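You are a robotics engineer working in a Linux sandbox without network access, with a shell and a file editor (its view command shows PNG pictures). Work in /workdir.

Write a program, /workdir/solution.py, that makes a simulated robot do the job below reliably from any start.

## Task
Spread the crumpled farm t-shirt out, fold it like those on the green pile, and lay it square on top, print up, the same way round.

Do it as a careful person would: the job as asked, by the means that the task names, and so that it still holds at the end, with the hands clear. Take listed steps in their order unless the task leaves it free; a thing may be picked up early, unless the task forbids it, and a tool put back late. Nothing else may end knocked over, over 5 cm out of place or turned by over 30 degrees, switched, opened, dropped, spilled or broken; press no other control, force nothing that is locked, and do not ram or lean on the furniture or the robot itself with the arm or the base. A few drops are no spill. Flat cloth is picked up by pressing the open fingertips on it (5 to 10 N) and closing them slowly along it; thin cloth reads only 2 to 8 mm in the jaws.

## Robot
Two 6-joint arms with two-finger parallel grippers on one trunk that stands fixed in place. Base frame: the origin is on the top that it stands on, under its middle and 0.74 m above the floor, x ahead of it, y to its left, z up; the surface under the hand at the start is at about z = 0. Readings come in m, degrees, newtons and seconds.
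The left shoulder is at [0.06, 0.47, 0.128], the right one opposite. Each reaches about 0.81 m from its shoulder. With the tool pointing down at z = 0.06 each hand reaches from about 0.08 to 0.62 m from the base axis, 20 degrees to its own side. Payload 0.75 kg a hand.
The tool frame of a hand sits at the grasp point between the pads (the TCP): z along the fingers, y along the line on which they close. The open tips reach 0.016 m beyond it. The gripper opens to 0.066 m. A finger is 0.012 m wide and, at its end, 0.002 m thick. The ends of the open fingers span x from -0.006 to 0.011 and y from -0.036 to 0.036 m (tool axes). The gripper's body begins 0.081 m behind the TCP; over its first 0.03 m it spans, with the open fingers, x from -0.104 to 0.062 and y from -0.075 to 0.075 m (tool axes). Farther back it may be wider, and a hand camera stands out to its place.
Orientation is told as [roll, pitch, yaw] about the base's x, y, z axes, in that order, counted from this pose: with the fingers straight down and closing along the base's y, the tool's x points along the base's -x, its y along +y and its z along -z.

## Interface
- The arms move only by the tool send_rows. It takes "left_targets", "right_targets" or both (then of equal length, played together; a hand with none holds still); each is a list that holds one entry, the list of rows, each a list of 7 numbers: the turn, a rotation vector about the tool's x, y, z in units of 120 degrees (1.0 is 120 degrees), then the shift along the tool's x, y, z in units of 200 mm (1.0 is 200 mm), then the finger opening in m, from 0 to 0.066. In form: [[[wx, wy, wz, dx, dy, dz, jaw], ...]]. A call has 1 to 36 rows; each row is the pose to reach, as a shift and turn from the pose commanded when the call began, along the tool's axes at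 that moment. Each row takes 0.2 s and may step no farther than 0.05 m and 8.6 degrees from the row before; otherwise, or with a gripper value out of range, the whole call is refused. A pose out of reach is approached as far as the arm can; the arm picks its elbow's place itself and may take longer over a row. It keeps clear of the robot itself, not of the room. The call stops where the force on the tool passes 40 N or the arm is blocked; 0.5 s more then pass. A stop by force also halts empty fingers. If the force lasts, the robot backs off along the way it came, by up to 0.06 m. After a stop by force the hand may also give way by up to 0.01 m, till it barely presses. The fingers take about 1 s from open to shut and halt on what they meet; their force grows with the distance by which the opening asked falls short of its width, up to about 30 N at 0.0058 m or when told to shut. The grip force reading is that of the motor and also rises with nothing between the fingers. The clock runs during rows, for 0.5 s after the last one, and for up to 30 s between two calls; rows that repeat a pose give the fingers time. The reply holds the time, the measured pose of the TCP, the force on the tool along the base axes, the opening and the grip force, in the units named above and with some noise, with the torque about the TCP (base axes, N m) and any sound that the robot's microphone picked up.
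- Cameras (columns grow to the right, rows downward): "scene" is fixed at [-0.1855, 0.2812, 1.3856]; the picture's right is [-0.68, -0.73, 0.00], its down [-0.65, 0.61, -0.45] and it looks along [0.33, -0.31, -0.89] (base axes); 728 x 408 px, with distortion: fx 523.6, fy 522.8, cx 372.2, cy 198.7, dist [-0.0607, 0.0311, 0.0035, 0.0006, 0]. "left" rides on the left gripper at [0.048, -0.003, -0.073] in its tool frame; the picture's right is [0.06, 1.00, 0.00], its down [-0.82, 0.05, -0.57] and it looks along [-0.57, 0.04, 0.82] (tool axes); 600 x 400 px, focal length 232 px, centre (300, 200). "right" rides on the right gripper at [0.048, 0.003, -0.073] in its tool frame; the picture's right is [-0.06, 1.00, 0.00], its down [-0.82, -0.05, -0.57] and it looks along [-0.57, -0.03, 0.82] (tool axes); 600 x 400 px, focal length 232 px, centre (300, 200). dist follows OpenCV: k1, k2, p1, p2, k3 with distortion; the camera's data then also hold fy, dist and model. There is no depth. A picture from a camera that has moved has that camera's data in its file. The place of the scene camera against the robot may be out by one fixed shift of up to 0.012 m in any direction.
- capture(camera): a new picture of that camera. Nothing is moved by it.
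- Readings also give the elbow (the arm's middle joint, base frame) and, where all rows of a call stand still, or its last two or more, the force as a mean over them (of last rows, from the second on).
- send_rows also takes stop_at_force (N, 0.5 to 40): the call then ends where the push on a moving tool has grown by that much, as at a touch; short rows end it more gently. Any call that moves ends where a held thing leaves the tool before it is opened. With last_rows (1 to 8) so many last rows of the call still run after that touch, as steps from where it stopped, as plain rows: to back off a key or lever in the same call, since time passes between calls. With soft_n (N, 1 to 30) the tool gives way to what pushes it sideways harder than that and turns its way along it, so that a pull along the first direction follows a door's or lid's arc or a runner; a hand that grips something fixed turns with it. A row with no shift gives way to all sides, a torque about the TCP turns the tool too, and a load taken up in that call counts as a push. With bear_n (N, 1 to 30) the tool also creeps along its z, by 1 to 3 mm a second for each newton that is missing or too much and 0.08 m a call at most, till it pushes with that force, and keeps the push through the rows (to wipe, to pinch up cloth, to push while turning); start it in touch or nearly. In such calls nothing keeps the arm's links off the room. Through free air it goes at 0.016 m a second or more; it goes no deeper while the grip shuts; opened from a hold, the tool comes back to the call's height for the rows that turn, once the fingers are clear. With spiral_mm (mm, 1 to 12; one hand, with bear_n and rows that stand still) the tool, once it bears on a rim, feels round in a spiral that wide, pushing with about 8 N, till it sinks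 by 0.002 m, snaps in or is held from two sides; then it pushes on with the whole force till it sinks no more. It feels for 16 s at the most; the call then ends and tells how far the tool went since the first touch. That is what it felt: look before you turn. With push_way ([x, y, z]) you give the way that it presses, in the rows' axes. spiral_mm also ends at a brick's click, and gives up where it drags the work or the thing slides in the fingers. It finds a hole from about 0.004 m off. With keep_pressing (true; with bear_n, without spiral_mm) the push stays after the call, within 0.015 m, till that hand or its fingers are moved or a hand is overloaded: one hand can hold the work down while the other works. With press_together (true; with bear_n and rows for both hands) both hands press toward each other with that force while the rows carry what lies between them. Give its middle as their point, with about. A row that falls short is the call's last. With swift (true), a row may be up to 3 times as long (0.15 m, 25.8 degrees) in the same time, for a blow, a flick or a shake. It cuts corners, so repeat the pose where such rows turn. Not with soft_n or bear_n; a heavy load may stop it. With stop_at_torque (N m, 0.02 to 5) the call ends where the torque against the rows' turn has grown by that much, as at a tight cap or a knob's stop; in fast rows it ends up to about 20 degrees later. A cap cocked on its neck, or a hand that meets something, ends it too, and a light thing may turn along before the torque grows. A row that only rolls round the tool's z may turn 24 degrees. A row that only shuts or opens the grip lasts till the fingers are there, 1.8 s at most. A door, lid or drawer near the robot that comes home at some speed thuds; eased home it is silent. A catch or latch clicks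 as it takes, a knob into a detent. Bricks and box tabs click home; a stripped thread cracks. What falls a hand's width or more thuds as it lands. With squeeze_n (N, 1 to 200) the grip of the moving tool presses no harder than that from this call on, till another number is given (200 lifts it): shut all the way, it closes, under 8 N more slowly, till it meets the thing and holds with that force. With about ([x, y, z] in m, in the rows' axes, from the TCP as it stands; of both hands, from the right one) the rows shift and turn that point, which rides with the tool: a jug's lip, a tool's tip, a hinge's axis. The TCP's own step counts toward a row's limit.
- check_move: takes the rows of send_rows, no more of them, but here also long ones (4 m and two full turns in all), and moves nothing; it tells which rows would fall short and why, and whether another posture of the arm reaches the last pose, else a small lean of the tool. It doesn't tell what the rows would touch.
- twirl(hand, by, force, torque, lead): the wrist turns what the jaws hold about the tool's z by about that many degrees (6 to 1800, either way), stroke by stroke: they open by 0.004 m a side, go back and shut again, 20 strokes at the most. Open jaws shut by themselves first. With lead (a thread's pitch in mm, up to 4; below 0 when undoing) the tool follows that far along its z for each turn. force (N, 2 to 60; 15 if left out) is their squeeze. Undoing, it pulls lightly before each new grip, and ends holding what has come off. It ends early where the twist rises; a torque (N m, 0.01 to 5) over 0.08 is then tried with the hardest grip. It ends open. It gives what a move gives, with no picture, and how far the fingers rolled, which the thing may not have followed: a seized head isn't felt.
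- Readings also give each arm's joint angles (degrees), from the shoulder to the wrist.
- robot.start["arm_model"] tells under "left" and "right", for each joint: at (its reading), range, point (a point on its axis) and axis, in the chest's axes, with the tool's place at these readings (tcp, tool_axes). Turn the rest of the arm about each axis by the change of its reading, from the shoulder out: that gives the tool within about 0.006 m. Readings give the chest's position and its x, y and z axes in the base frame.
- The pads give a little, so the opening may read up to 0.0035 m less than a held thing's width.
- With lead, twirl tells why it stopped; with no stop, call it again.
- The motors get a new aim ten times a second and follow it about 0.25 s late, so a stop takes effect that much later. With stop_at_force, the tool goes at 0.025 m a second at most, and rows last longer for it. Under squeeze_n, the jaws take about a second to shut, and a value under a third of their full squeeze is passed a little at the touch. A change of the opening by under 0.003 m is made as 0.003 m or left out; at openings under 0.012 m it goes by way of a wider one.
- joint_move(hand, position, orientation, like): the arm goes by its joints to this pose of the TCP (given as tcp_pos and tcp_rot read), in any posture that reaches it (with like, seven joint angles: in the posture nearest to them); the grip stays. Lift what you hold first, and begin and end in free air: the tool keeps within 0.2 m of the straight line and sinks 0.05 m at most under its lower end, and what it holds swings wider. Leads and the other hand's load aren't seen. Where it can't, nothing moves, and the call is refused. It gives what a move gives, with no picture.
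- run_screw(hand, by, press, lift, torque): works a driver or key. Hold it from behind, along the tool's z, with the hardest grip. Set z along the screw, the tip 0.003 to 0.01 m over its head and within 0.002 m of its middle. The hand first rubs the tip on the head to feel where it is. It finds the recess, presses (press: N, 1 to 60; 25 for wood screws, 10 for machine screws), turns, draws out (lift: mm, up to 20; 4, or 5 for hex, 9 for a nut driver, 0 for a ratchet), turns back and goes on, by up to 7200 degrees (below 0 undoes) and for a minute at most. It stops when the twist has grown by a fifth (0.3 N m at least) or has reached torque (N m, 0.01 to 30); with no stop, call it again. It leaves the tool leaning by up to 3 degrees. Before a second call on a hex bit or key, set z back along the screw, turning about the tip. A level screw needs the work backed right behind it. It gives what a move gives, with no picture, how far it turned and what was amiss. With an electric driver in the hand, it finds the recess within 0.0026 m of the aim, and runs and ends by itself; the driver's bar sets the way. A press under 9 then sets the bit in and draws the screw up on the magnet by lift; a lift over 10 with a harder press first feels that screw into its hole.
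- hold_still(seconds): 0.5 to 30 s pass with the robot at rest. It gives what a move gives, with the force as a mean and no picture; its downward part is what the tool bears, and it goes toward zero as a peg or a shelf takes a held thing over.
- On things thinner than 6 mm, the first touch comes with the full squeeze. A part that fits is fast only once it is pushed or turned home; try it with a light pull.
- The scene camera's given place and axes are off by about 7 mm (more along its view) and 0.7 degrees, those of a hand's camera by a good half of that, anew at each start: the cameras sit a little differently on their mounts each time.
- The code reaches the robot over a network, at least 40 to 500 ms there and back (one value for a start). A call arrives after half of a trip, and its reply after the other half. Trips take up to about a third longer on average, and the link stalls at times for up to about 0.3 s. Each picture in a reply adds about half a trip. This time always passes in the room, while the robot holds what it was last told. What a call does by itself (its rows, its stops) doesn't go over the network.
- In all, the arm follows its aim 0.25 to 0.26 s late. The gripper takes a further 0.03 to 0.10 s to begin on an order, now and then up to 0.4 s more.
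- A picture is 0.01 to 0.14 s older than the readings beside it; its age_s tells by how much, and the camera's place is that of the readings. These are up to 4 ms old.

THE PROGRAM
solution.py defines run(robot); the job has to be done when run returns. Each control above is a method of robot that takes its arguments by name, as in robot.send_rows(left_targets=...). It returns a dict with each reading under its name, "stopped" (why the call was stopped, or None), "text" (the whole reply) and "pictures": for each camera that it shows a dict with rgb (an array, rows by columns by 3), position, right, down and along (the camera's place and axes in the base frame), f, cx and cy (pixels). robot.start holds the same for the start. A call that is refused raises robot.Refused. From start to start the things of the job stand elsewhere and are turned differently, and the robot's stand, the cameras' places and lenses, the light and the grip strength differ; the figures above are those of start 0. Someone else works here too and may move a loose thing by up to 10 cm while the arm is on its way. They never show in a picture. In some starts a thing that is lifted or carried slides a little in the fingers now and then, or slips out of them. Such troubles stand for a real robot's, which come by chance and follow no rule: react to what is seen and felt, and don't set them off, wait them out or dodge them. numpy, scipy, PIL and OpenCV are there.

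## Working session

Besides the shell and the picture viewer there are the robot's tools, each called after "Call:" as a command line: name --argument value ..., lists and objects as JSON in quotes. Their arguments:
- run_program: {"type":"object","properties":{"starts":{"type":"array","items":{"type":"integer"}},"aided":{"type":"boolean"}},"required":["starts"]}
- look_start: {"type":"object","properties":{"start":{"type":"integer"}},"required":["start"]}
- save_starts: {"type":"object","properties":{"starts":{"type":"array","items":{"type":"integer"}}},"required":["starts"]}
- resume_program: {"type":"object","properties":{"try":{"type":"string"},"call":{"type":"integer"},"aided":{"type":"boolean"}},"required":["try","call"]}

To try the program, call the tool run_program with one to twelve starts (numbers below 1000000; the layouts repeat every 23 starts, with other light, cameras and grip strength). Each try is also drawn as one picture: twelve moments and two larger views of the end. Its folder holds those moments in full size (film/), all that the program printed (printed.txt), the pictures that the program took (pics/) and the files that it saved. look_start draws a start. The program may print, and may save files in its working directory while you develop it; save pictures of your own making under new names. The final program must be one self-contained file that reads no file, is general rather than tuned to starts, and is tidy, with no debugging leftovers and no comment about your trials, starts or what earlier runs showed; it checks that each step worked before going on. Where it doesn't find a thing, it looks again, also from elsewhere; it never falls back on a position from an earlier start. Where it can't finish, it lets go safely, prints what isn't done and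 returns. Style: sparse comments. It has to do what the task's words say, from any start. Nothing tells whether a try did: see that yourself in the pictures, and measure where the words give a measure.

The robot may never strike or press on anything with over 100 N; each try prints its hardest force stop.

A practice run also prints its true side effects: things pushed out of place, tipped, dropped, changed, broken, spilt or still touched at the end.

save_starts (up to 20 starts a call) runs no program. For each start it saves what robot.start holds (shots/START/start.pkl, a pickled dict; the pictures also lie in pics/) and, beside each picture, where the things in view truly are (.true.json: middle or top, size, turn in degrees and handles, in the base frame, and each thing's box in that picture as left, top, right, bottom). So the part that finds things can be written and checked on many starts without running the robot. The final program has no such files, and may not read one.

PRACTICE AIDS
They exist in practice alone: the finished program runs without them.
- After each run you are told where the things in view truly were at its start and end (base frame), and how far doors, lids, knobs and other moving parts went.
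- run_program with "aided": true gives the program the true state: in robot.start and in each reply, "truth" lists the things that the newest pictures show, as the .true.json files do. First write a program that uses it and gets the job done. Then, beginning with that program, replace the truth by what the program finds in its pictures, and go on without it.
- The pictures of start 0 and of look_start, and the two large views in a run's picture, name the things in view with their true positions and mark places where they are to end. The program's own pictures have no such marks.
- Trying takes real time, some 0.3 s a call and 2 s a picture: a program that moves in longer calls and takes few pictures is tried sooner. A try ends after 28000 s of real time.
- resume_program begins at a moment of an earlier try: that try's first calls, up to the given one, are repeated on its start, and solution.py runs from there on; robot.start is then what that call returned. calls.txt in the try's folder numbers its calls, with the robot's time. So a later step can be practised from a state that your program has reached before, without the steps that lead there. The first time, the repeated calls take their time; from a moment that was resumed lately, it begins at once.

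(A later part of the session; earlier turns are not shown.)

```bash
cd /workdir && ls && ls dev && cat build.sh && cat dev/var.py && wc -l dev/*.py solution.py
```

```text
build.sh
dev
mont.py
pics
res.py
runs
setvar.py
sheet.py
shots
solution.py
start0
util.py
v
a_arms.py
a_base.py
b_hands.py
b_view.py
c_hands.py
c_hands_e13.py
c_hands_e7.py
d_print.py
d_shape.py
dbg.py
dry.py
e10.py
e11.py
e12.py
e13.py
e2.py
e3.py
e4.py
e5.py
e6.py
e7.py
e8.py
e9.py
f_job.py
fake.py
lib0.py
old
solution_015.py
solution_019.py
v6
var.py
x1.py
#!/bin/bash
# ./build.sh -> dev build; ./build.sh final -> tidy build
cd /workdir; P="dev/a_arms.py dev/b_view.py dev/d_shape.py dev/d_print.py dev/c_hands.py dev/f_job.py"
if [ "$1" = final ]; then cat $P | grep -v '# DBG' > solution.py; else cat $P dev/dbg.py dev/var.py > solution.py; fi

V = dict(abort=9999, bite=0.034, scoop=14, swift=True)
def setup(robot):
    global ATTEMPTS, FOLD_TRAVEL, CARRY_GRIP
    k = variant(robot)
    ATTEMPTS = 1
    CARRY_GRIP = (0.038, 0.055)[k % 2]
    FOLD_TRAVEL = (0.475, 0.495)[k // 6]
    V.update(abort=260, bite=(0.034, 0.028, 0.034)[k // 2 % 3], scoop=14, swift=k // 2 % 3 != 2)
    log("variant", k, dict(g=CARRY_GRIP, L=FOLD_TRAVEL, bite=V["bite"], swift=V["swift"]))
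   234 dev/a_arms.py
   280 dev/a_base.py
   135 dev/b_hands.py
   124 dev/b_view.py
   232 dev/c_hands.py
   185 dev/c_hands_e13.py
   167 dev/c_hands_e7.py
    75 dev/d_print.py
   168 dev/d_shape.py
    65 dev/dbg.py
    21 dev/dry.py
   418 dev/e10.py
   416 dev/e11.py
   483 dev/e12.py
   441 dev/e13.py
    47 dev/e2.py
    64 dev/e3.py
    87 dev/e4.py
    88 dev/e5.py
   158 dev/e6.py
   269 dev/e7.py
   334 dev/e8.py
   410 dev/e9.py
   419 dev/f_job.py
    39 dev/fake.py
    87 dev/lib0.py
  1077 dev/solution_015.py
  1159 dev/solution_019.py
    10 dev/var.py
    45 dev/x1.py
  1327 solution.py
  9064 total
```

```bash
cd /workdir && cat dev/f_job.py
```

```text
WORK_Y = 0.135
STRIP_HALF = 0.079
FOLD_TRAVEL = 0.48
CARRY_GRIP = 0.05
ATTEMPTS, LAST_START = 7, 2200


def pair(x, apart, y=WORK_Y):
    return {h: np.array([x, y + side * apart / 2]) for h, side in SIDE_OF.items()}


def stretch_and_lay(worker, left, right, apart, widest, sleeves=False):
    """Lifts the shirt by two corners, pulls it taut between them and lays it down."""
    arms = worker.arms
    worker.pinch(worker.tip_grip("right", right))
    worker.pinch(worker.tip_grip("left", left))
    yaw = {"left": np.clip(arms.aim["left"][YAW], -110, 20), "right": np.clip(arms.aim["right"][YAW], 40, 130)}
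    y = 0.115 if sleeves else WORK_Y
    arms.go({h: worker.drawn_back(h, 0.12) for h in HANDS}, worker.both(pair(0.25, apart, y), 0.4, lean=20, yaw=yaw))
    while apart < widest:
        arms.go(worker.both(pair(0.25, apart + 0.02, y), 0.4))
        if (arms.now["right_force"][1] - arms.now["left_force"][1]) / 2 > 5.2:
            break
        apart += 0.02
    worker.check()
    rest = {"left": pose(), "rows": 4}
    if sleeves:
        arms.go(worker.both(pair(0.12, apart, y), 0.41), rest, step=0.033)
        arms.go(*worker.lay(pair(0.12, apart, y), pair(worker.wall - 0.115, apart), 0.38), step=0.1, swift=True)
    else:
        arms.go(worker.both(pair(0.16, apart), 0.39), rest, *worker.lay(pair(0.16, apart), pair(0.46, apart), 0.28),
                step=0.033)
    worker.let_go()
    worker.park()


def lay_by_hem(worker, left, right):
    """Hangs the shirt from the corners of its hem and lays it out with the collar toward the robot."""
    arms, across = worker.arms, unit(left - right)
    for h, corner in (("right", right), ("left", left)):
        worker.pinch(worker.edge_grip(h, corner - 0.016 * left_of(across), -SIDE_OF[h] * across, heading(across) + 90,
                                      bite=0.019, opening=0.038))
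    apart, rolled = 0.306, {"left": -90, "right": 90}
    near, far = pair(0.065, apart), pair(min(worker.wall, 0.6) - 0.112, apart)
    arms.go({h: pose(z=0.12) for h in HANDS}, worker.both(pair(0.25, apart - 0.02), 0.475, lean=20, side=0, yaw=rolled))
    arms.go(worker.both(near, 0.475), {"left": pose(), "rows": 4}, step=0.033)
    worker.check()
    arms.go(*worker.lay(near, far, 0.41, yaw={h: ([0.87, 1], [rolled[h], 0.1 * rolled[h]]) for h in HANDS}),
            step=0.11, swift=True)
    worker.let_go(HANDS, 0.03, {h: [0, 0.02 * side] for h, side in SIDE_OF.items()})
    worker.park()


def draw_out(worker, grip, height=0.0):
    """Hangs the shirt from one hand, lays it in a line and opens it by the two ends of that line."""
    h, start, end = "left", np.array([0.35, 0.52]), np.array([0.35, -0.02])
    worker.pinch(grip, height)
    lift = [worker.drawn_back(h, 0.15), worker.at(h, (0.33, 0.33), 0.45, lean=30, yaw=-40)]
    if length(grip.xy - worker.pile.frame.origin) < 0.25:
        # Straight up, so that the cloth peels off the pile and does not drag it.
        lift = [worker.at(h, grip.xy + [0, 0.035], 0.3, lean=50), worker.at(h, (0.28, 0.02), 0.47, lean=55),
                worker.at(h, (0.33, 0.33), 0.52, lean=45, yaw=-40)]
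    worker.arms.go(*[{h: p} for p in lift], {h: worker.at(h, start, 0.58, lean=60)}, {h: pose(), "rows": 5},
                   *worker.lay({h: start}, {h: end}, 0.48, lean={h: ([0, 1], [50, 0])}), step=0.042)
    worker.let_go([h])
    worker.park()
    ends = sorted(tips(worker.shirt()), key=lambda tip: length(tip[0] - end))
    if len(ends) < 2:
        raise Trouble("no corners show")
    mark(worker, "line", [ends[-1], ends[0]])  # DBG
    stretch_and_lay(worker, ends[-1], ends[0], min(length(ends[-1][0] - ends[0][0]) - 0.01, 0.48), 0.53)


def fetch(worker, grip):
    """Brings the shirt to where the left hand reaches it."""
    worker.pinch(grip)
    worker.arms.go({"right": worker.drawn_back("right", 0.42)}, {"right": worker.at("right", (0.36, -0.05), 0.42)},
                   {"right": worker.at("right", (0.36, 0.1), 0.04)})
    worker.let_go(["right"])
    worker.park()


def take_off_pile(worker):
    pile = worker.pile
    for place in ([0.06, 0.055], pile.print.place, [-0.06, 0.05]):
        view = worker.look(0.05)
        if pile.track(view.pic) or pieces(view.cloth & ~pile.mask(), 0.015):
            return
        spot = pile.frame.table(place), -pile.frame.across
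        worker.attempt(draw_out, worker.tip_grip("left", spot, inset=0, slack=16), 0.05)


def steps_from_flat(mask, frame, fit, print_up, patience):
    """What would better a shirt that lies open, and corners to hang it from; None where it is ready to fold."""
    uv = frame.own(outline(mask))
    middle = uv[abs(uv[:, 1]) < 0.1, 0]
    body = np.percentile(middle, 90) - np.percentile(middle, 30)
    ends = [outermost(frame, mask, side, 0.27, 0.39) for side in (-1, 1)]
    sleeves = [(frame.table(end), -side * frame.across) for end, side in zip(ends, (-1, 1))]
    log("   FLAT", body.round(3), np.round(ends, 3).tolist())  # DBG
    if print_up:
        return [], sleeves
    if patience < -3 or (fit > 0.86 and body > 0.395 and min(abs(end[1]) for end in ends) > 0.183 + 0.012 * patience):
        return None
    return [(stretch_and_lay, *sleeves, min(0.43, length(ends[0] - ends[1]) + 0.01), 0.465, True)], sleeves


def steps_from_folded(mask, corners, clear, print_up):
    """What would open a shirt that lies folded over once, and corners to hang it from."""
    ring, found = outline(mask), tips(mask, 140) or tips(mask, 175)
    near = [min(found, key=lambda tip: length(tip[0] - corner)) for corner in corners]
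    for i in HEM:
        if length(near[i][0] - corners[i]) > 0.025:
            near[i] = ring[length(ring - corners[i]).argmin()], unit(GRID[mask].mean(0) - corners[i])
    error = np.array([length(tip[0] - corner) for tip, corner in zip(near, corners)])
    edge = np.linspace(near[0][0], near[1][0], 9)
    straight = cKDTree(ring).query(edge)[0].max() < 0.025 and 0.25 < length(edge[0] - edge[-1]) < 0.35
    log("err", np.round(error, 3), straight)  # DBG
    hem, sleeves = (sorted([near[i] for i in two], key=lambda tip: -tip[0][1]) for two in (HEM, SLEEVES))
    steps, holds = [], [near[i] for i in SLEEVES + HEM if clear[i] and error[i] < 0.03]
    if clear[HEM].all() and error[HEM].max() < 0.05 and straight:
        steps.append((lay_by_hem, hem[0][0], hem[1][0]))
    if clear[SLEEVES].all() and error[SLEEVES].max() < 0.07:
        if print_up and not steps:
            # It would end print up; hanging it from the left sleeve turns it over.
            return [], sleeves[:1] + holds
        steps.append((stretch_and_lay, *sleeves, 0.43, 0.465, True))
    return steps, holds


def spread(worker, shapes):
    """Gets the shirt flat, print down and collar toward the robot, and returns its frame."""
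    before, stuck = np.zeros(MAP_SHAPE, bool), 0
    for count in range(12):
        mask = worker.shirt()
        stuck = stuck + 1 if overlap(mask, before) > 0.9 else 0
        before = mask
        print_up = (worker.view.orange & mask).sum() > 30
        frame, fit = fit_flat(mask)
        likeness, corners, clear = shapes.fit(mask)
        log("state", round(fit, 2), round(frame.angle), round(likeness, 2), clear, (worker.view.orange & mask).sum(), stuck)  # DBG
        if worker.arms.now["clock"] > V["abort"]: raise SystemError  # DBG
        plan = [], []
        if fit > 0.77 and abs(wrap(frame.angle - 180)) < 20:
            mark(worker, "flat", [], [frame.table(np.vstack([SHIRT, SHIRT[:1]]))])  # DBG
            plan = steps_from_flat(mask, frame, fit, print_up, min(3 - count, 0))
            if plan is None:
                return frame
        elif likeness > 0.82:
            plan = steps_from_folded(mask, corners, clear, print_up)
        if fit <= 0.77: mark(worker, "laid" if likeness > 0.82 else "heap", plan[1][:1] or lobes(mask)[:1])  # DBG
        steps, holds = plan
        holds = holds + lobes(mask) + tips(mask, 160)
        for step, hand in ((draw_out, "left"), (fetch, "right")):
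            if len(steps) <= stuck:
                steps += [(step, grip) for grip in (worker.tip_grip(hand, tip) for tip in holds) if grip.room > 0]
        if not steps:
            raise Trouble("the shirt lies out of reach")
        worker.attempt(*steps[stuck % len(steps)])
    raise Trouble("the shirt is not spread out")


def turn_over(worker, grip, end):
    """Carries a flap in an arc to `end`, and keeps hold of it."""
    h = grip.hand
    worker.pinch(grip)
    way, reach = unit(end - grip.xy), length(end - grip.xy)
    first = grip.pose[LEAN:JAW] @ [outward(h, grip.pose), left_of(outward(h, grip.pose))]
    legs = []
    for angle in np.radians(np.arange(30, 181, 30)):
        t = (1 - np.cos(angle)) / 2
        legs.append({h: worker.at(h, grip.xy + t * reach * way, 0.02 + 0.014 * t + 0.38 * reach * np.sin(angle),
                                  toward=(1 - t) * first - t * 40 * way)})
    worker.arms.go(*legs, step=0.03)
    worker.check([h])


def leave_flap(worker, inward):
    worker.let_go(["left"], 0.026, {"left": 0.016 * inward})
    worker.park(["left"])


def fold_sleeve(worker, frame, side, mask):
    inward, before, half = -side * frame.across, outline(mask), STRIP_HALF
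    u, v = outermost(frame, mask, side, 0.27, 0.37) * [1, side]
    log("   sleeve", side, round(u, 3), round(v, 3))  # DBG
    if v < half + 0.02:
        return
    other = edge_at(frame, before, -side, 0.25, 0.38)
    if side < 0 and other > 0:
        half += np.clip(0.6 * (half + 0.006 - other), -0.006, 0.012)
    # The fold's loop takes up cloth; a crumpled sleeve is stiffer and pulls the fold farther in.
    end = 2 * half - v + 0.048 + 0.01 * side + 0.02 * (side > 0 and v < 0.222)
    grip = worker.tip_grip("left", (frame.table([u, side * v]), inward), inset=0.009, opening=0.034, slack=16)
    turn_over(worker, grip, frame.table([u + 0.012, side * np.fmax(end, 0.03 - other)]))
    points = worker.free_edges(0.007)
    too_wide = edge_at(follow(frame, before, points, side), points, side, 0.27, 0.39) - half
    log("   too wide", round(too_wide, 3)); mark(worker, "held")  # DBG
    if too_wide > 0.006:
        p, by = worker.arms.aim["left"], min(1.8 * too_wide, 0.05) * inward
        worker.arms.go(*[{"left": pose(p[:2] + t * by, z)} for t, z in ((0.3, 0.06), (1, 0.055), (1, p[2]))], step=0.02)
    leave_flap(worker, inward)


def fold_hem(worker, frame, side, mask):
    inward, corner = -side * frame.across, outermost(frame, mask, side, -0.03, 0.08, -0.6)
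    log("   hem", side, corner.round(3))  # DBG
    if abs(corner[1]) < STRIP_HALF + 0.009:
        return
    grip = worker.edge_grip("left", frame.table(corner) + 0.012 * inward, frame.along, frame.angle - 270, slack=24)
    turn_over(worker, grip, frame.table([0.01 - 0.012 * side, side * (STRIP_HALF - 0.044 + 0.012 * side)]))
    leave_flap(worker, inward)


def tuck_in(worker, frame, side, uv, edge):
    """Folds what sticks out at `uv` in over the strip's edge."""
    inward = -side * frame.across
    grip = worker.tip_grip("left", (frame.table(uv), inward), inset=0.009, opening=0.034, slack=16)
    turn_over(worker, grip, frame.table([uv[0], side * min(2 * edge - abs(uv[1]) + 0.009, edge - 0.028)]))
    leave_flap(worker, inward)


def fold_sides(worker, frame):
    """Folds both sides in, which leaves a strip."""
    mask = worker.shirt(0.007)
    for side in (1, -1):
        for step in (fold_sleeve, fold_hem, tuck_in):
            widest = outermost(frame, mask, side, -0.03, 0.42)
            if step is not tuck_in:
                worker.attempt(step, frame, side, mask)
            elif abs(widest[1]) > STRIP_HALF + 0.032:
                log("   rest", side, widest.round(3))  # DBG
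                worker.attempt(step, frame, side, widest, STRIP_HALF)
            else:
                continue
            before, mask = outline(mask), worker.shirt(0.007)
            frame = follow(frame, before, outline(mask), side)
            profile(step.__name__, frame, outline(mask), side); mark(worker, "fold", [], guide(frame))  # DBG
    for side in (1, -1):
        strip, half = fit_box(mask)
        widest = outermost(strip, mask, side, -half[0] - 0.02, half[0] + 0.02)
        if abs(widest[1]) > max(half[1] + 0.017, STRIP_HALF + 0.02):
            log("   rest2", side, widest.round(3), half.round(3))  # DBG
            worker.attempt(tuck_in, strip, side, widest, half[1])
            mask = worker.shirt(0.007)
    strip, half = fit_box(mask)
    log("STRIP", strip.origin.round(3), round(strip.angle, 1), (2 * half).round(3)); mark(worker, "strip", [], [boxline(strip, half)])  # DBG
    if not (0.19 < half[0] < 0.235 and 0.062 < half[1] < 0.1 and abs(strip.angle) < 20):
        raise Trouble("the sides are not folded in")
    return strip, mask


def fold_in_half(worker, strip, mask):
    """Swings the collar end over onto the hem end, briskly, so that the sleeves stay in."""
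    arms = worker.arms
    neck, hem = end_at(strip, mask, -1), end_at(strip, mask, 1)
    edges = side_edges(strip, mask, neck + 0.042)
    arms.go({"left": worker.at("left", edges["left"] + [0.08, 0.14], 0.15, yaw=-100, lean=0),
             "right": worker.at("right", edges["right"] + [0.05, -0.02], 0.13, yaw=100, lean=10)})
    held = {}
    for h in ("right", "left"):
        inward = -SIDE_OF[h] * strip.across
        held[h] = worker.pinch(worker.edge_grip(h, edges[h], inward, strip.angle + 180, bite=0.018, dip=4), 0.006)
        worker.shift[h] = arms.measured(h)[:2] - held[h]
        if h == "right":
            pitch = np.degrees(np.arcsin(arms.fingers(h)[:2] @ strip.along))
            arms.go({h: worker.at(h, arms.aim[h][:2] - worker.shift[h] - 0.005 * inward, arms.aim[h][2] + 0.005,
                                  26 * inward + 0.85 * pitch * strip.along)})
    start = strip.own((held["left"] + held["right"]) / 2)
    end = np.array([2 * neck + FOLD_TRAVEL - start[0], strip.own(sum(side_edges(strip, mask, hem - 0.06).values()) / 2)[1]])
    back = np.clip(strip.table([neck + FOLD_TRAVEL, 0])[0] - (worker.wall - 0.052), 0, 0.06)
    apart = length(held["left"] - held["right"]) + 0.026
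    yaws = {h: arms.aim[h][YAW] for h in HANDS}

    def leg(t, z, rolled):
        poses = {}
        for h, side in SIDE_OF.items():
            poses[h] = worker.at(h, strip.table(start + t * (end - start) + [-back, side * apart / 2]), z,
                                 toward=-side * 32 * strip.across + 18 * t * strip.along,
                                 yaw=yaws[h] + rolled * (strip.angle - yaws[h]))
            poses[h][2] += (0.012 if z < 0.05 else 0.03) * length(poses[h][:2] - SHOULDER[h][:2])
        return poses
    arms.go(leg(0, 0.028, 0), step=0.03)
    worker.check()
    arc = (0.12, 0.09), (0.35, 0.135), (0.64, 0.128), (0.86, 0.09), (0.95, 0.055)
    arms.go(*[leg(t, z, 0.09 + 0.1 * i) for i, (t, z) in enumerate(arc)], step=0.138, swift=True)
    arms.go(leg(0.97, 0.048, 1))
    arms.go({h: p + np.r_[arms.lag(h).clip(-0.012, 0.012) * [1, 1, 0.5], 0, 0, 0, 0]
             for h, p in leg(1, 0.036, 1).items()}, step=0.02)
    worker.check()
    worker.let_go(HANDS, 0.03, {h: 0.022 * side * strip.across for h, side in SIDE_OF.items()})
    worker.park()


class Packet:
    """The folded shirt on the table, measured against the pile."""

    def __init__(self, worker):
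        pile = worker.pile
        self.mask = worker.shirt(0.012)
        self.frame, self.half = fit_box(self.mask)
        top = View(worker.view.pic, 0.035)
        printed, likeness = pile.print.find(top, self.frame)
        self.print = Print(top, self.frame)
        _, aside, turned = self.frame.offset(printed)
        uv = self.frame.own(outline(self.mask))
        beyond = np.r_[abs(uv[:, 1]).max(), -uv[:, 0].min(), uv[:, 0].max() - 0.007] - self.half[[1, 0, 0]]
        log("PACKET", self.frame.origin.round(3), round(self.frame.angle, 1), (2 * self.half).round(3), "beyond", beyond.round(3), "print", self.frame.offset(printed).round(3), round(likeness, 2), "fill", round(self.mask.sum() * CELL ** 2 / (4 * self.half.prod()), 2)); mark(worker, "packet", [], [boxline(self.frame, self.half)])  # DBG
        if likeness < 0.6 or abs(self.half - pile.half).max() > 0.025:
            raise Trouble("the shirt is not folded print up")
        self.faults = [fault for fault, found in (
            ("it is not of the pile's size", abs(2 * (self.half - pile.half) - 0.003).max() > 0.018),
            ("something sticks out of it", beyond.max() > 0.014),
            ("it is not square", self.mask.sum() * CELL ** 2 < 0.95 * 4 * self.half.prod() or abs(turned + 4) > 10),
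            ("its collar is not in the middle", abs(aside) > 0.019),
            ("it is not smooth", likeness < 0.87)) if found]


def carry_to_pile(worker, packet):
    """Takes the packet by both sides near its fold, slides it up to the pile and lifts it over, steering by its print."""
    arms, pile, box = worker.arms, worker.pile, packet.frame
    edges = side_edges(box, packet.mask, CARRY_GRIP - packet.half[0])
    yaws, held = {"left": 0, "right": 180}, {}
    for h in ("right", "left"):
        grip = worker.edge_grip(h, edges[h], -SIDE_OF[h] * box.across, box.angle + yaws[h], V["bite"], V["bite"] + 0.018, dip=16, scoop=V["scoop"])
        held[h] = worker.pinch(grip, 0.016, least=0.0038)
    apart = length(held["left"] - held["right"]) + 0.014
    pitches = {h: np.degrees(np.arcsin(arms.fingers(h)[:2] @ box.along)) for h in HANDS}
    taken = np.r_[box.own((held["left"] + held["right"]) / 2), 0]
    hold = taken.copy()
    log("   HELD", round(apart, 3), {h: round(pitches[h]) for h in HANDS}, [round(arms.width(h), 4) for h in HANDS])  # DBG

    def leg(frame, z, on_way):
        """The hands for the packet at `frame`; they lean more toward the pile's far side the farther on their way."""
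        poses = {}
        for h, leans, last_pitch, sag in (("left", (26, 40), -8, 0.019), ("right", (-24, -5), -26, 0.006)):
            more = on_way * (last_pitch - pitches[h])
            place = frame.moved(*hold).table([-0.012 * np.radians(more), SIDE_OF[h] * apart / 2])
            toward = (pitches[h] + more) * frame.along - np.interp(on_way, [0, 0.6], leans) * frame.across
            poses[h] = worker.at(h, place, z + sag * (z > 0.05), toward=toward, yaw=frame.angle + yaws[h])
        return poses

    def steer(frame, z):
        worker.check()
        seen, likeness = packet.print.find(worker.look(z), frame, 0.03, 15)
        log("   SEEN", frame.offset(seen).round(3), round(likeness, 2), "hold", (hold - taken).round(3)); mark(worker, V["names"].pop(0), [], [boxline(pile.frame, pile.half), boxline(frame, packet.half)])  # DBG
        if likeness > 0.55:
            seen = Frame(seen.origin, frame.angle + 0.6 * (seen.angle - frame.angle))
            hold[:] = taken + (seen.offset(frame.moved(*hold)) - taken).clip([-0.03, -0.025, -14], [0.03, 0.025, 14])

    V["names"] = ["slid", "short", "near", "there"]  # DBG
    beside = pile.frame.moved(0.21, pile.half[1] + packet.half[1] + 0.03)
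    arms.go(leg(box, 0.04, 0), leg(beside, 0.046, 0.25), step=0.025)
    steer(beside, 0.04)
    pile.track(worker.view.pic)
    goal = pile.frame.moved(turn=-2)
    # High enough that the trailing cloth does not pull the pile along.
    hop = leg(beside.moved(-0.02, -0.02), 0.128, 0.5), leg(goal.moved(0.065, 0.006), 0.128, 0.9), {**leg(goal.moved(0.026, 0.006), 0.08, 1), "rows": 2}
    arms.go(*hop, step=0.135 if V["swift"] else 0.045, swift=V["swift"])
    steer(goal.moved(0.026, 0.006), 0.077)
    arms.go(leg(goal.moved(0.02), 0.088, 1), leg(goal.moved(0.008), 0.08, 1), step=0.015)
    steer(goal.moved(0.008), 0.077)
    arms.go(leg(goal, 0.068, 0.9), step=0.015)
    steer(goal, 0.077)  # DBG
    worker.check()
    worker.let_go(HANDS, 0.038, {"left": 0.028 * goal.across, "right": -0.02 * goal.across + 0.004 * goal.along})
    arms.go({h: pose(arms.aim[h][:2] + by, 0.16) for h, by in (("left", [0.06, 0.06]), ("right", [0.1, 0]))}, anyway=True)
    worker.park()


def faults_on_pile(worker, packet):
    pile = worker.pile
    seen, likeness = packet.print.find(worker.look(0.077), pile.frame, 0.03, 15)
    mark(worker, "done", [], [boxline(pile.frame, pile.half)])  # DBG
    off = pile.frame.offset(seen)
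    cloth = pieces(View(worker.view.pic, 0.06).cloth)
    uv = pile.frame.own(np.vstack([outline(piece) for piece in cloth]))
    far, near, aside = np.r_[uv[:, 0].max(), -uv[:, 0].min(), abs(uv[:, 1]).max()] - pile.half[[0, 0, 1]]
    log("DONE", off.round(3), round(likeness, 2), "far near aside", np.round([far, near, aside], 3))  # DBG
    return [fault for fault, found in (
        ("it is not square on the pile", (abs(off) > [0.013, 0.014, 9]).any() or far < 0),
        ("it sticks out over the pile", far > 0.026 or near > 0.017 or aside > 0.017),
        ("it is not smooth on the pile", likeness < 0.87)) if found]


def fold_and_stack(worker, shapes, last):
    """One go at the whole job; returns what is wrong with the outcome."""
    take_off_pile(worker)
    fold_in_half(worker, *fold_sides(worker, spread(worker, shapes)))
    packet = Packet(worker)
    log("FAULTS", packet.faults)  # DBG
    if packet.faults and not last:
        return packet.faults
    carry_to_pile(worker, packet)
    return packet.faults + faults_on_pile(worker, packet)


def run(robot):
    robot = Spy(robot); setup(robot)  # DBG
    worker, shapes, faults = Worker(robot), FoldedShapes(), []
    for attempt in range(1, ATTEMPTS + 1):
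        last = attempt == ATTEMPTS or worker.arms.now["clock"] > LAST_START
        try:
            if worker.pile is None:
                worker.park()
                worker.look()
                worker.pile = worker.search(Pile)
            faults = fold_and_stack(worker, shapes, last)
        except SystemError: return  # DBG
        except (Trouble, ValueError, IndexError) as trouble:
            log("TROUBLE", traceback.format_exc()[-700:])  # DBG
            faults = [str(trouble)]
            worker.give_up()
        log("ATTEMPT", attempt, worker.arms.now["clock"], faults)  # DBG
        if not faults or last:
            break
    print("Not done: " + "; ".join(faults) if faults else "The shirt lies folded on the pile.")
```

```bash
cd /workdir && cat dev/a_arms.py dev/b_view.py
```

```text
"""Spread a crumpled t-shirt, fold it like those on the pile and lay it on top."""
from contextlib import suppress

import cv2
import numpy as np
from scipy import ndimage, optimize
from scipy.spatial import cKDTree
from scipy.spatial.transform import Rotation

HANDS = ("left", "right")
OTHER = {"left": "right", "right": "left"}
SIDE_OF = {"left": 1, "right": -1}
SHOULDER = {"left": np.array([0.06, 0.47, 0.128]), "right": np.array([0.06, -0.47, 0.128])}
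UPPER_ARM, FOREARM, HAND_LENGTH = 0.3057, 0.3, 0.2
SIDE_WALL = -0.585
FINGERS_DOWN = np.diag([-1.0, 1.0, -1.0])
UP = np.array([0.0, 0.0, 1.0])
# The gripper as balls: x, y, z in the tool frame, radius.
GRIPPER = np.array([
    [0, 0.022, 0.005, 0.011], [0, -0.022, 0.005, 0.011], [0, 0.03, -0.045, 0.025], [0, -0.03, -0.045, 0.025],
    [0, 0.05, -0.1, 0.033], [0, -0.05, -0.1, 0.033], [-0.1, 0, -0.118, 0.04], [-0.05, 0, -0.125, 0.03],
    [0.048, 0, -0.088, 0.02], [0, 0, -0.15, 0.042], [0, 0, -0.2, 0.042]])
RADII = np.r_[GRIPPER[:, 3], [0.035] * 5, 0.065]
YAW, LEAN, SIDE, JAW = 3, 4, 5, 6


class Trouble(Exception):
    """A step did not work."""


def length(v):
    return np.linalg.norm(v, axis=-1)


def unit(v):
    v = np.asarray(v, float)
    return v / np.maximum(length(v), 1e-9)[..., None]


def heading(v):
    return np.degrees(np.arctan2(v[..., 1], v[..., 0]))


def direction(degrees):
    return np.stack([np.cos(np.radians(degrees)), np.sin(np.radians(degrees))], -1)


def left_of(v):
    return np.stack([-v[..., 1], v[..., 0]], -1)


def wrap(degrees, period=360.0):
    return (degrees + period / 2) % period - period / 2


def outward(hand, place):
    return unit(np.asarray(place)[..., :2] - SHOULDER[hand][:2])


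def pose(xy=(None, None), z=None, yaw=None, lean=None, side=None, jaw=None):
    """The fingers close across `yaw`; their tips lean away from the shoulder and to the left of that.

    What is left out stays as it is."""
    return np.array([xy[0], xy[1], z, yaw, lean, side, jaw], float)


def tilted(toward):
    t = np.radians(toward).reshape(-1, 2)
    return Rotation.from_rotvec(np.stack([t[:, 1], -t[:, 0], np.zeros(len(t))], -1))


def orientation(hand, poses):
    out = outward(hand, poses)
    tilt = tilted(poses[..., LEAN, None] * out + poses[..., SIDE, None] * left_of(out))
    spin = Rotation.from_rotvec(np.radians(poses[..., YAW]).reshape(-1, 1) * UP)
    return ((tilt * spin).as_matrix() @ FINGERS_DOWN).reshape(*poses.shape[:-1], 3, 3)


def arm_shape(hand, poses):
    """Centres of the balls that cover gripper and forearm, and the room left in the joints (m, roughly)."""
    p, R = poses[..., :3], orientation(hand, poses)
    wrist = p - HAND_LENGTH * R[..., 2]
    d = wrist - SHOULDER[hand]
    span, radius, plane = length(d), length(d[..., :2]), unit(d[..., :2])
    rise = np.arctan2(d[..., 2], radius)
    rise += np.arccos(((span ** 2 + UPPER_ARM ** 2 - FOREARM ** 2) / (2 * span * UPPER_ARM)).clip(-1, 1))
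    elbow = SHOULDER[hand] + UPPER_ARM * np.concatenate([np.cos(rise)[..., None] * plane, np.sin(rise)[..., None]], -1)
    fingers, arm = R[..., 2], wrist - elbow
    bend = np.degrees(np.arctan2(arm[..., 2], (arm[..., :2] * plane).sum(-1))
                      - np.arctan2((fingers[..., :2] * plane).sum(-1), -fingers[..., 2])) + 90
    askew = np.degrees(np.arcsin(abs((left_of(plane) * fingers[..., :2]).sum(-1))))
    ahead = (d[..., :2] * outward(hand, p)).sum(-1)
    room = np.min([0.6 - span, span - 0.14, ahead - 0.07, (125 - bend) * 0.003, (bend - askew - 10) * 0.003], axis=0)
    gripper = p[..., None, :] + np.einsum("...ij,kj->...ki", R, GRIPPER[:, :3])
    forearm = wrist[..., None, :] + np.linspace(0, 1, 7)[1:, None] * (elbow - wrist)[..., None, :]
    return np.concatenate([gripper, forearm], -2), room


def clearance(hand, poses, wall, other=None):
    """Least gap to joint limits, walls, shelf, table, pole, the arms' feet and the other arm (its poses)."""
    c, room = arm_shape(hand, poses)
    shelf = np.maximum([wall - 0.105, -0.55, 0.3] - c, c - [wall, 0.2, 0.46]).clip(0)
    pole = np.hypot(c[..., 0] + 0.15 * c[..., 2], c[..., 1]) - np.where(c[..., 2] < 0.1, 0.05, 0.03)
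    gaps = [wall - c[..., 0], c[..., 1] - SIDE_WALL, length(shelf), pole,
            np.where(np.arange(len(RADII)) < 4, 1, c[..., 2])]
    for s in SHOULDER.values():
        gaps.append(np.hypot((length(c[..., :2] - s[:2]) - 0.085).clip(0), (c[..., 2] - 0.16).clip(0)))
    if other is not None:
        c2 = arm_shape(OTHER[hand], other)[0]
        squares = (c * c).sum(-1)[..., None] + (c2 * c2).sum(-1)[..., None, :] - 2 * c @ c2.swapaxes(-1, -2)
        gaps.append((np.sqrt(squares.clip(0)) - RADII).min(-1))
    return np.minimum(room, (np.min(gaps, axis=0) - RADII).min(-1))


class Arms:
    """Moves both hands along paths given in the base frame."""

    def __init__(self, robot, wall):
        self.robot = robot
        self.now = robot.start
        self.wall = {h: wall for h in HANDS}
        self.aim = {h: self.measured(h) for h in HANDS}

    def measured(self, hand):
        p = np.array(self.now[hand + "_tcp_pos"], float)
        turn = Rotation.from_euler("xyz", self.now[hand + "_tcp_rot"], degrees=True)
        tips, out = turn.apply(-UP), outward(hand, p)
        toward = np.degrees(np.arccos(np.clip(-tips[2], -1, 1))) * unit(tips[:2])
        yaw = heading((tilted(toward).inv() * turn).apply([1.0, 0, 0])[0])
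        return pose(p, p[2], heading(out) + wrap(yaw - heading(out)), toward @ out, toward @ left_of(out),
                    self.width(hand) if self.width(hand) > 0.02 else 0.0)

    def width(self, hand):
        return self.now[hand + "_grip_width"]

    def holds(self, hand):
        return 0.0004 < self.width(hand) < 0.025

    def lag(self, hand):
        return (self.aim[hand] - self.measured(hand))[:3]

    def fingers(self, hand):
        return orientation(hand, self.aim[hand])[:, 2]

    def picture(self, camera):
        return self.robot.capture(camera=camera)["pictures"][camera]

    def go(self, *legs, step=0.045, exact=False, anyway=False, **options):
        """Each leg maps hands to poses, and may name its "step" or least "rows".

        Unless `exact`, the hands lean more or less than asked where they need the room."""
        hands = [h for h in HANDS if any(h in leg for leg in legs)]
        path, ends = {h: self.aim[h][None] for h in HANDS}, [0]
        for leg in legs:
            goal = {h: np.where(np.isnan(leg.get(h, pose())), path[h][-1], leg.get(h, pose())) for h in HANDS}
            n = max(int(max(length((goal[h] - path[h][-1])[:3]) / 0.02,
                            abs(goal[h] - path[h][-1])[YAW:JAW].max() / 6)) + 1 for h in hands)
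            path = {h: np.vstack([path[h], np.linspace(path[h][-1], goal[h], n + 1)[1:]]) for h in HANDS}
            ends.append(ends[-1] + n)
        if not exact:
            for h in hands:
                path[h] = self._with_room(h, path[h], path[OTHER[h]])
            for h in hands:
                room = clearance(h, path[h], self.wall[h], path[OTHER[h]])
                if room.min() < min(-0.009, room[0] - 0.004) and not anyway:
                    log("   tight", h, room.min().round(3), path[h][room.argmin()].round(3))  # DBG
                    raise Trouble(f"the {h} arm has no room")
        turn = 22 if options.get("swift") else 8
        rows = [self._timed({h: path[h][a:b + 1] for h in hands}, leg.get("step", step), leg.get("rows", 1), turn)
                for leg, a, b in zip(legs, ends, ends[1:])]
        rows = {h: np.vstack([r[h] for r in rows]) for h in hands}
        total = len(rows[hands[0]])
        for part in np.array_split(np.arange(total), -(-total // 36)):
            self._send({h: rows[h][part] for h in hands}, options)

    def _with_room(self, hand, path, other):
        if clearance(hand, path[1:], self.wall[hand], other[1:]).min() > 0.015:
            return path
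        more = np.array([(lean, side) for lean in range(-72, 73, 4) for side in range(-30, 31, 6)], float)
        choices = np.repeat(path[:, None], len(more), axis=1)
        choices[..., LEAN:JAW] += more
        lack = (0.018 - clearance(hand, choices, self.wall[hand], other[:, None])).clip(0)
        cost = 0.002 * length(more) ** 2 + 4e5 * lack ** 2
        change = 0.04 * length(more[:, None] - more) ** 2
        best, came_from = np.where(more.any(1), np.inf, 0), []
        for row in cost[1:]:
            total = best + change
            came_from.append(total.argmin(1))
            best = total.min(1) + row
        picks = [best.argmin()]
        for links in came_from[::-1]:
            picks.append(links[picks[-1]])
        return choices[np.arange(len(path)), picks[::-1]]

    @staticmethod
    def _timed(path, step, least, turn):
        def efforts(poses):
            each = []
            for h, p in poses.items():
                turns = Rotation.from_matrix(orientation(h, p))
                each += [length(np.diff(p[:, :3], axis=0)) / step,
                         np.degrees((turns[:-1].inv() * turns[1:]).magnitude()) / turn]
            return np.max(each, axis=0) + 1e-6
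        total = np.r_[0, np.cumsum(efforts(path))]
        n = max(least, int(total[-1] * 0.97) + 1)
        while True:
            at = np.linspace(0, total[-1], n + 1)
            rows = {h: np.stack([np.interp(at, total, column) for column in p.T], -1) for h, p in path.items()}
            if efforts(rows).max() < 1.06:
                return {h: r[1:] for h, r in rows.items()}
            n += 1

    def _send(self, rows, options):
        targets = {}
        for h, poses in rows.items():
            R0 = orientation(h, self.aim[h])
            turns = Rotation.from_matrix(R0.T @ orientation(h, poses)).as_rotvec() / np.radians(120)
            shifts = (poses[:, :3] - self.aim[h][:3]) @ R0 / 0.2
            targets[h + "_targets"] = [np.hstack([turns, shifts, poses[:, JAW:].clip(0, 0.066)]).tolist()]
        try:
            self.now = self.robot.send_rows(**targets, **options)
        except self.robot.Refused as refusal:
            raise Trouble(f"a move was refused: {refusal}")
        trouble = self.now["stopped"]
        for h, poses in rows.items():
            self.aim[h] = poses[-1].copy()
            if "bear_n" in options:
                self.aim[h][2] = self.measured(h)[2]
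            elif length((self.measured(h) - self.aim[h])[:3]) > 0.04:
                trouble = trouble or f"the {h} hand fell short"
        if trouble:
            for h in rows:
                self.aim[h][:JAW] = self.measured(h)[:JAW]
            raise Trouble(str(trouble))


# The table seen from above: row 0 is farthest ahead, column 0 farthest left.
CELL = 0.002
FAR, LEFT = 0.7, 0.68
MAP_SHAPE = (400, 640)


def to_cell(xy):
    xy = np.asarray(xy, float)
    return np.stack([(LEFT - xy[..., 1]) / CELL, (FAR - xy[..., 0]) / CELL], -1)


def to_table(cell):
    cell = np.asarray(cell, float)
    return np.stack([FAR - cell[..., 1] * CELL, LEFT - cell[..., 0] * CELL], -1)


GRID = to_table(np.stack(np.meshgrid(np.arange(MAP_SHAPE[1]), np.arange(MAP_SHAPE[0])), -1))


def project(pic, points):
    d = np.asarray(points, float) - pic["position"]
    depth = np.maximum(d @ pic["along"], 1e-4)
    x, y = d @ pic["right"] / depth, d @ pic["down"] / depth
    if "dist" in pic:
        k1, k2, p1, p2, k3 = pic["dist"]
        r = np.minimum(x * x + y * y, 2.0)
        g = 1 + r * (k1 + r * (k2 + r * k3))
        x, y = x * g + 2 * p1 * x * y + p2 * (r + 2 * x * x), y * g + p1 * (r + 2 * y * y) + 2 * p2 * x * y
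    return np.stack([pic["f"] * x + pic["cx"], pic.get("fy", pic["f"]) * y + pic["cy"]], -1)


def from_above(pic, z=0.004):
    """The picture as a map of the plane at height z, and where the map is covered by it."""
    uv = project(pic, np.dstack([GRID, np.full(MAP_SHAPE, z)])).clip(-9, 9999).astype(np.float32)
    rows, columns = pic["rgb"].shape[:2]
    seen = (uv >= 1).all(-1) & (uv[..., 0] < columns - 2) & (uv[..., 1] < rows - 2)
    return cv2.remap(pic["rgb"].astype(np.float32), uv[..., 0], uv[..., 1], cv2.INTER_LINEAR), seen


def disc(radius):
    n = 2 * int(round(radius / CELL)) + 1
    return cv2.getStructuringElement(cv2.MORPH_ELLIPSE, (n, n))


def grown(mask, radius):
    return (cv2.dilate if radius > 0 else cv2.erode)(mask.astype(np.uint8), disc(abs(radius))) > 0


def outline(mask, spacing=0.002):
    """The longest contour, evenly sampled, anticlockwise seen from above."""
    big = cv2.resize(cv2.GaussianBlur(mask.astype(np.float32), (0, 0), 0.8), None, fx=2, fy=2) > 0.45
    ring = max(cv2.findContours(big.astype(np.uint8), cv2.RETR_EXTERNAL, cv2.CHAIN_APPROX_NONE)[0], key=len)
    ring = ndimage.gaussian_filter1d(to_table(ring[:, 0] / 2 - 0.25), 1.5, axis=0, mode="wrap")
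    return resampled(ring, spacing)


def resampled(ring, spacing):
    if np.sum(ring[:, 0] * np.roll(ring[:, 1], -1) - ring[:, 1] * np.roll(ring[:, 0], -1)) < 0:
        ring = ring[::-1]
    ring = np.vstack([ring, ring[:1]])
    s = np.r_[0, np.cumsum(np.linalg.norm(np.diff(ring, axis=0), axis=1))]
    even = np.arange(0, s[-1] - spacing / 2, spacing)
    return np.stack([np.interp(even, s, ring[:, k]) for k in range(2)], -1)


class View:
    """One picture mapped onto the table, with the cloth in it."""

    def __init__(self, pic, z=0.004):
        self.pic, self.z = pic, z
        rgb, self.seen = from_above(pic, z)
        self.seen &= (GRID[..., 0] > -0.04) & (GRID[..., 0] < 0.62) & (abs(GRID[..., 1] - 0.03) < 0.58)
        glare = rgb[..., 0] > 240
        bare = self.seen & ~glare & (rgb[..., 0] > 0.95 * rgb[..., 1]) & (rgb.sum(-1) > 200)
        tint = np.array([1.17, 1.0, 0.78])
        if bare.sum() > 300:
            tint = np.median(rgb[bare] / rgb[bare][:, 1:2].clip(1), axis=0)
        bare |= self.seen & glare
        self.rgb = rgb / tint / (np.median(rgb[bare][:, 1]) if bare.any() else 180.0)
        r, g, b = np.moveaxis(cv2.GaussianBlur(self.rgb.astype(np.float32), (0, 0), 0.6), -1, 0)
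        self.green = self.seen & ~glare & ((g - r) / (g + r + 0.1) > 0.1)
        self.orange = self.seen & ((r - g) / (g + r + 0.1) > 0.13) & (r > 0.45)
        self.orange &= grown(self.green, 0.012)
        self.dark = ~self.green & ~self.orange & (g < 0.36)
        cloth = grown(grown(self.green | self.orange, 0.002), -0.002)
        self.cloth = ndimage.binary_fill_holes(cloth)


def pieces(mask, least=0.004):
    """The separate parts of a mask with more than the least area, largest first."""
    labels, n = ndimage.label(grown(grown(mask, -0.003), 0.003))
    areas = np.bincount(labels.ravel())[1:] * CELL ** 2
    return [labels == i + 1 for i in np.argsort(-areas) if areas[i] > least]


def tips(mask, sharper=140, span=0.03):
    """Corners of a silhouette as (place, inward direction)."""
    ring, n = outline(mask), int(span / 0.002)
    a, b = np.roll(ring, n, 0) - ring, np.roll(ring, -n, 0) - ring
    angle = np.degrees(np.arctan2(b[:, 0] * a[:, 1] - b[:, 1] * a[:, 0], (a * b).sum(1))) % 360
    found = np.where((angle == ndimage.minimum_filter1d(angle, 21, mode="wrap")) & (angle < sharper))[0]
    return [(ring[i], unit(unit(a[i]) + unit(b[i]))) for i in found]


def lobes(mask, radius=0.04):
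    """Flaps that stand out from a heap, biggest first, in the form of tips."""
    beyond = ndimage.distance_transform_edt(~grown(grown(mask, -radius), radius)) * CELL * mask
    labels, n = ndimage.label(beyond > 0.004)
    sizes, corners = ndimage.sum(beyond, labels, range(1, n + 1)), tips(mask, 170)
    ends = [GRID[ndimage.maximum_position(beyond, labels, i + 1)] for i in np.argsort(-sizes)]
    return [min(corners, key=lambda t: length(t[0] - end)) for end in ends]


def find_wall(pic):
    """How far ahead the bright table top ends."""
    rgb, seen = from_above(pic, 0.0)
    band = abs(GRID[0, :, 1] - 0.05) < 0.25
    light = np.log(rgb[:, band].sum(-1) + 20)
    drop = (light[4:] - light[:-4]) * (seen[4:, band] & seen[:-4, band])
    drop = np.percentile(ndimage.maximum_filter1d(drop, 3, axis=0), 35, axis=1)
    ahead = GRID[2:-2, 0, 0]
    return ahead[np.argmax(drop * (ahead > 0.45))]
```

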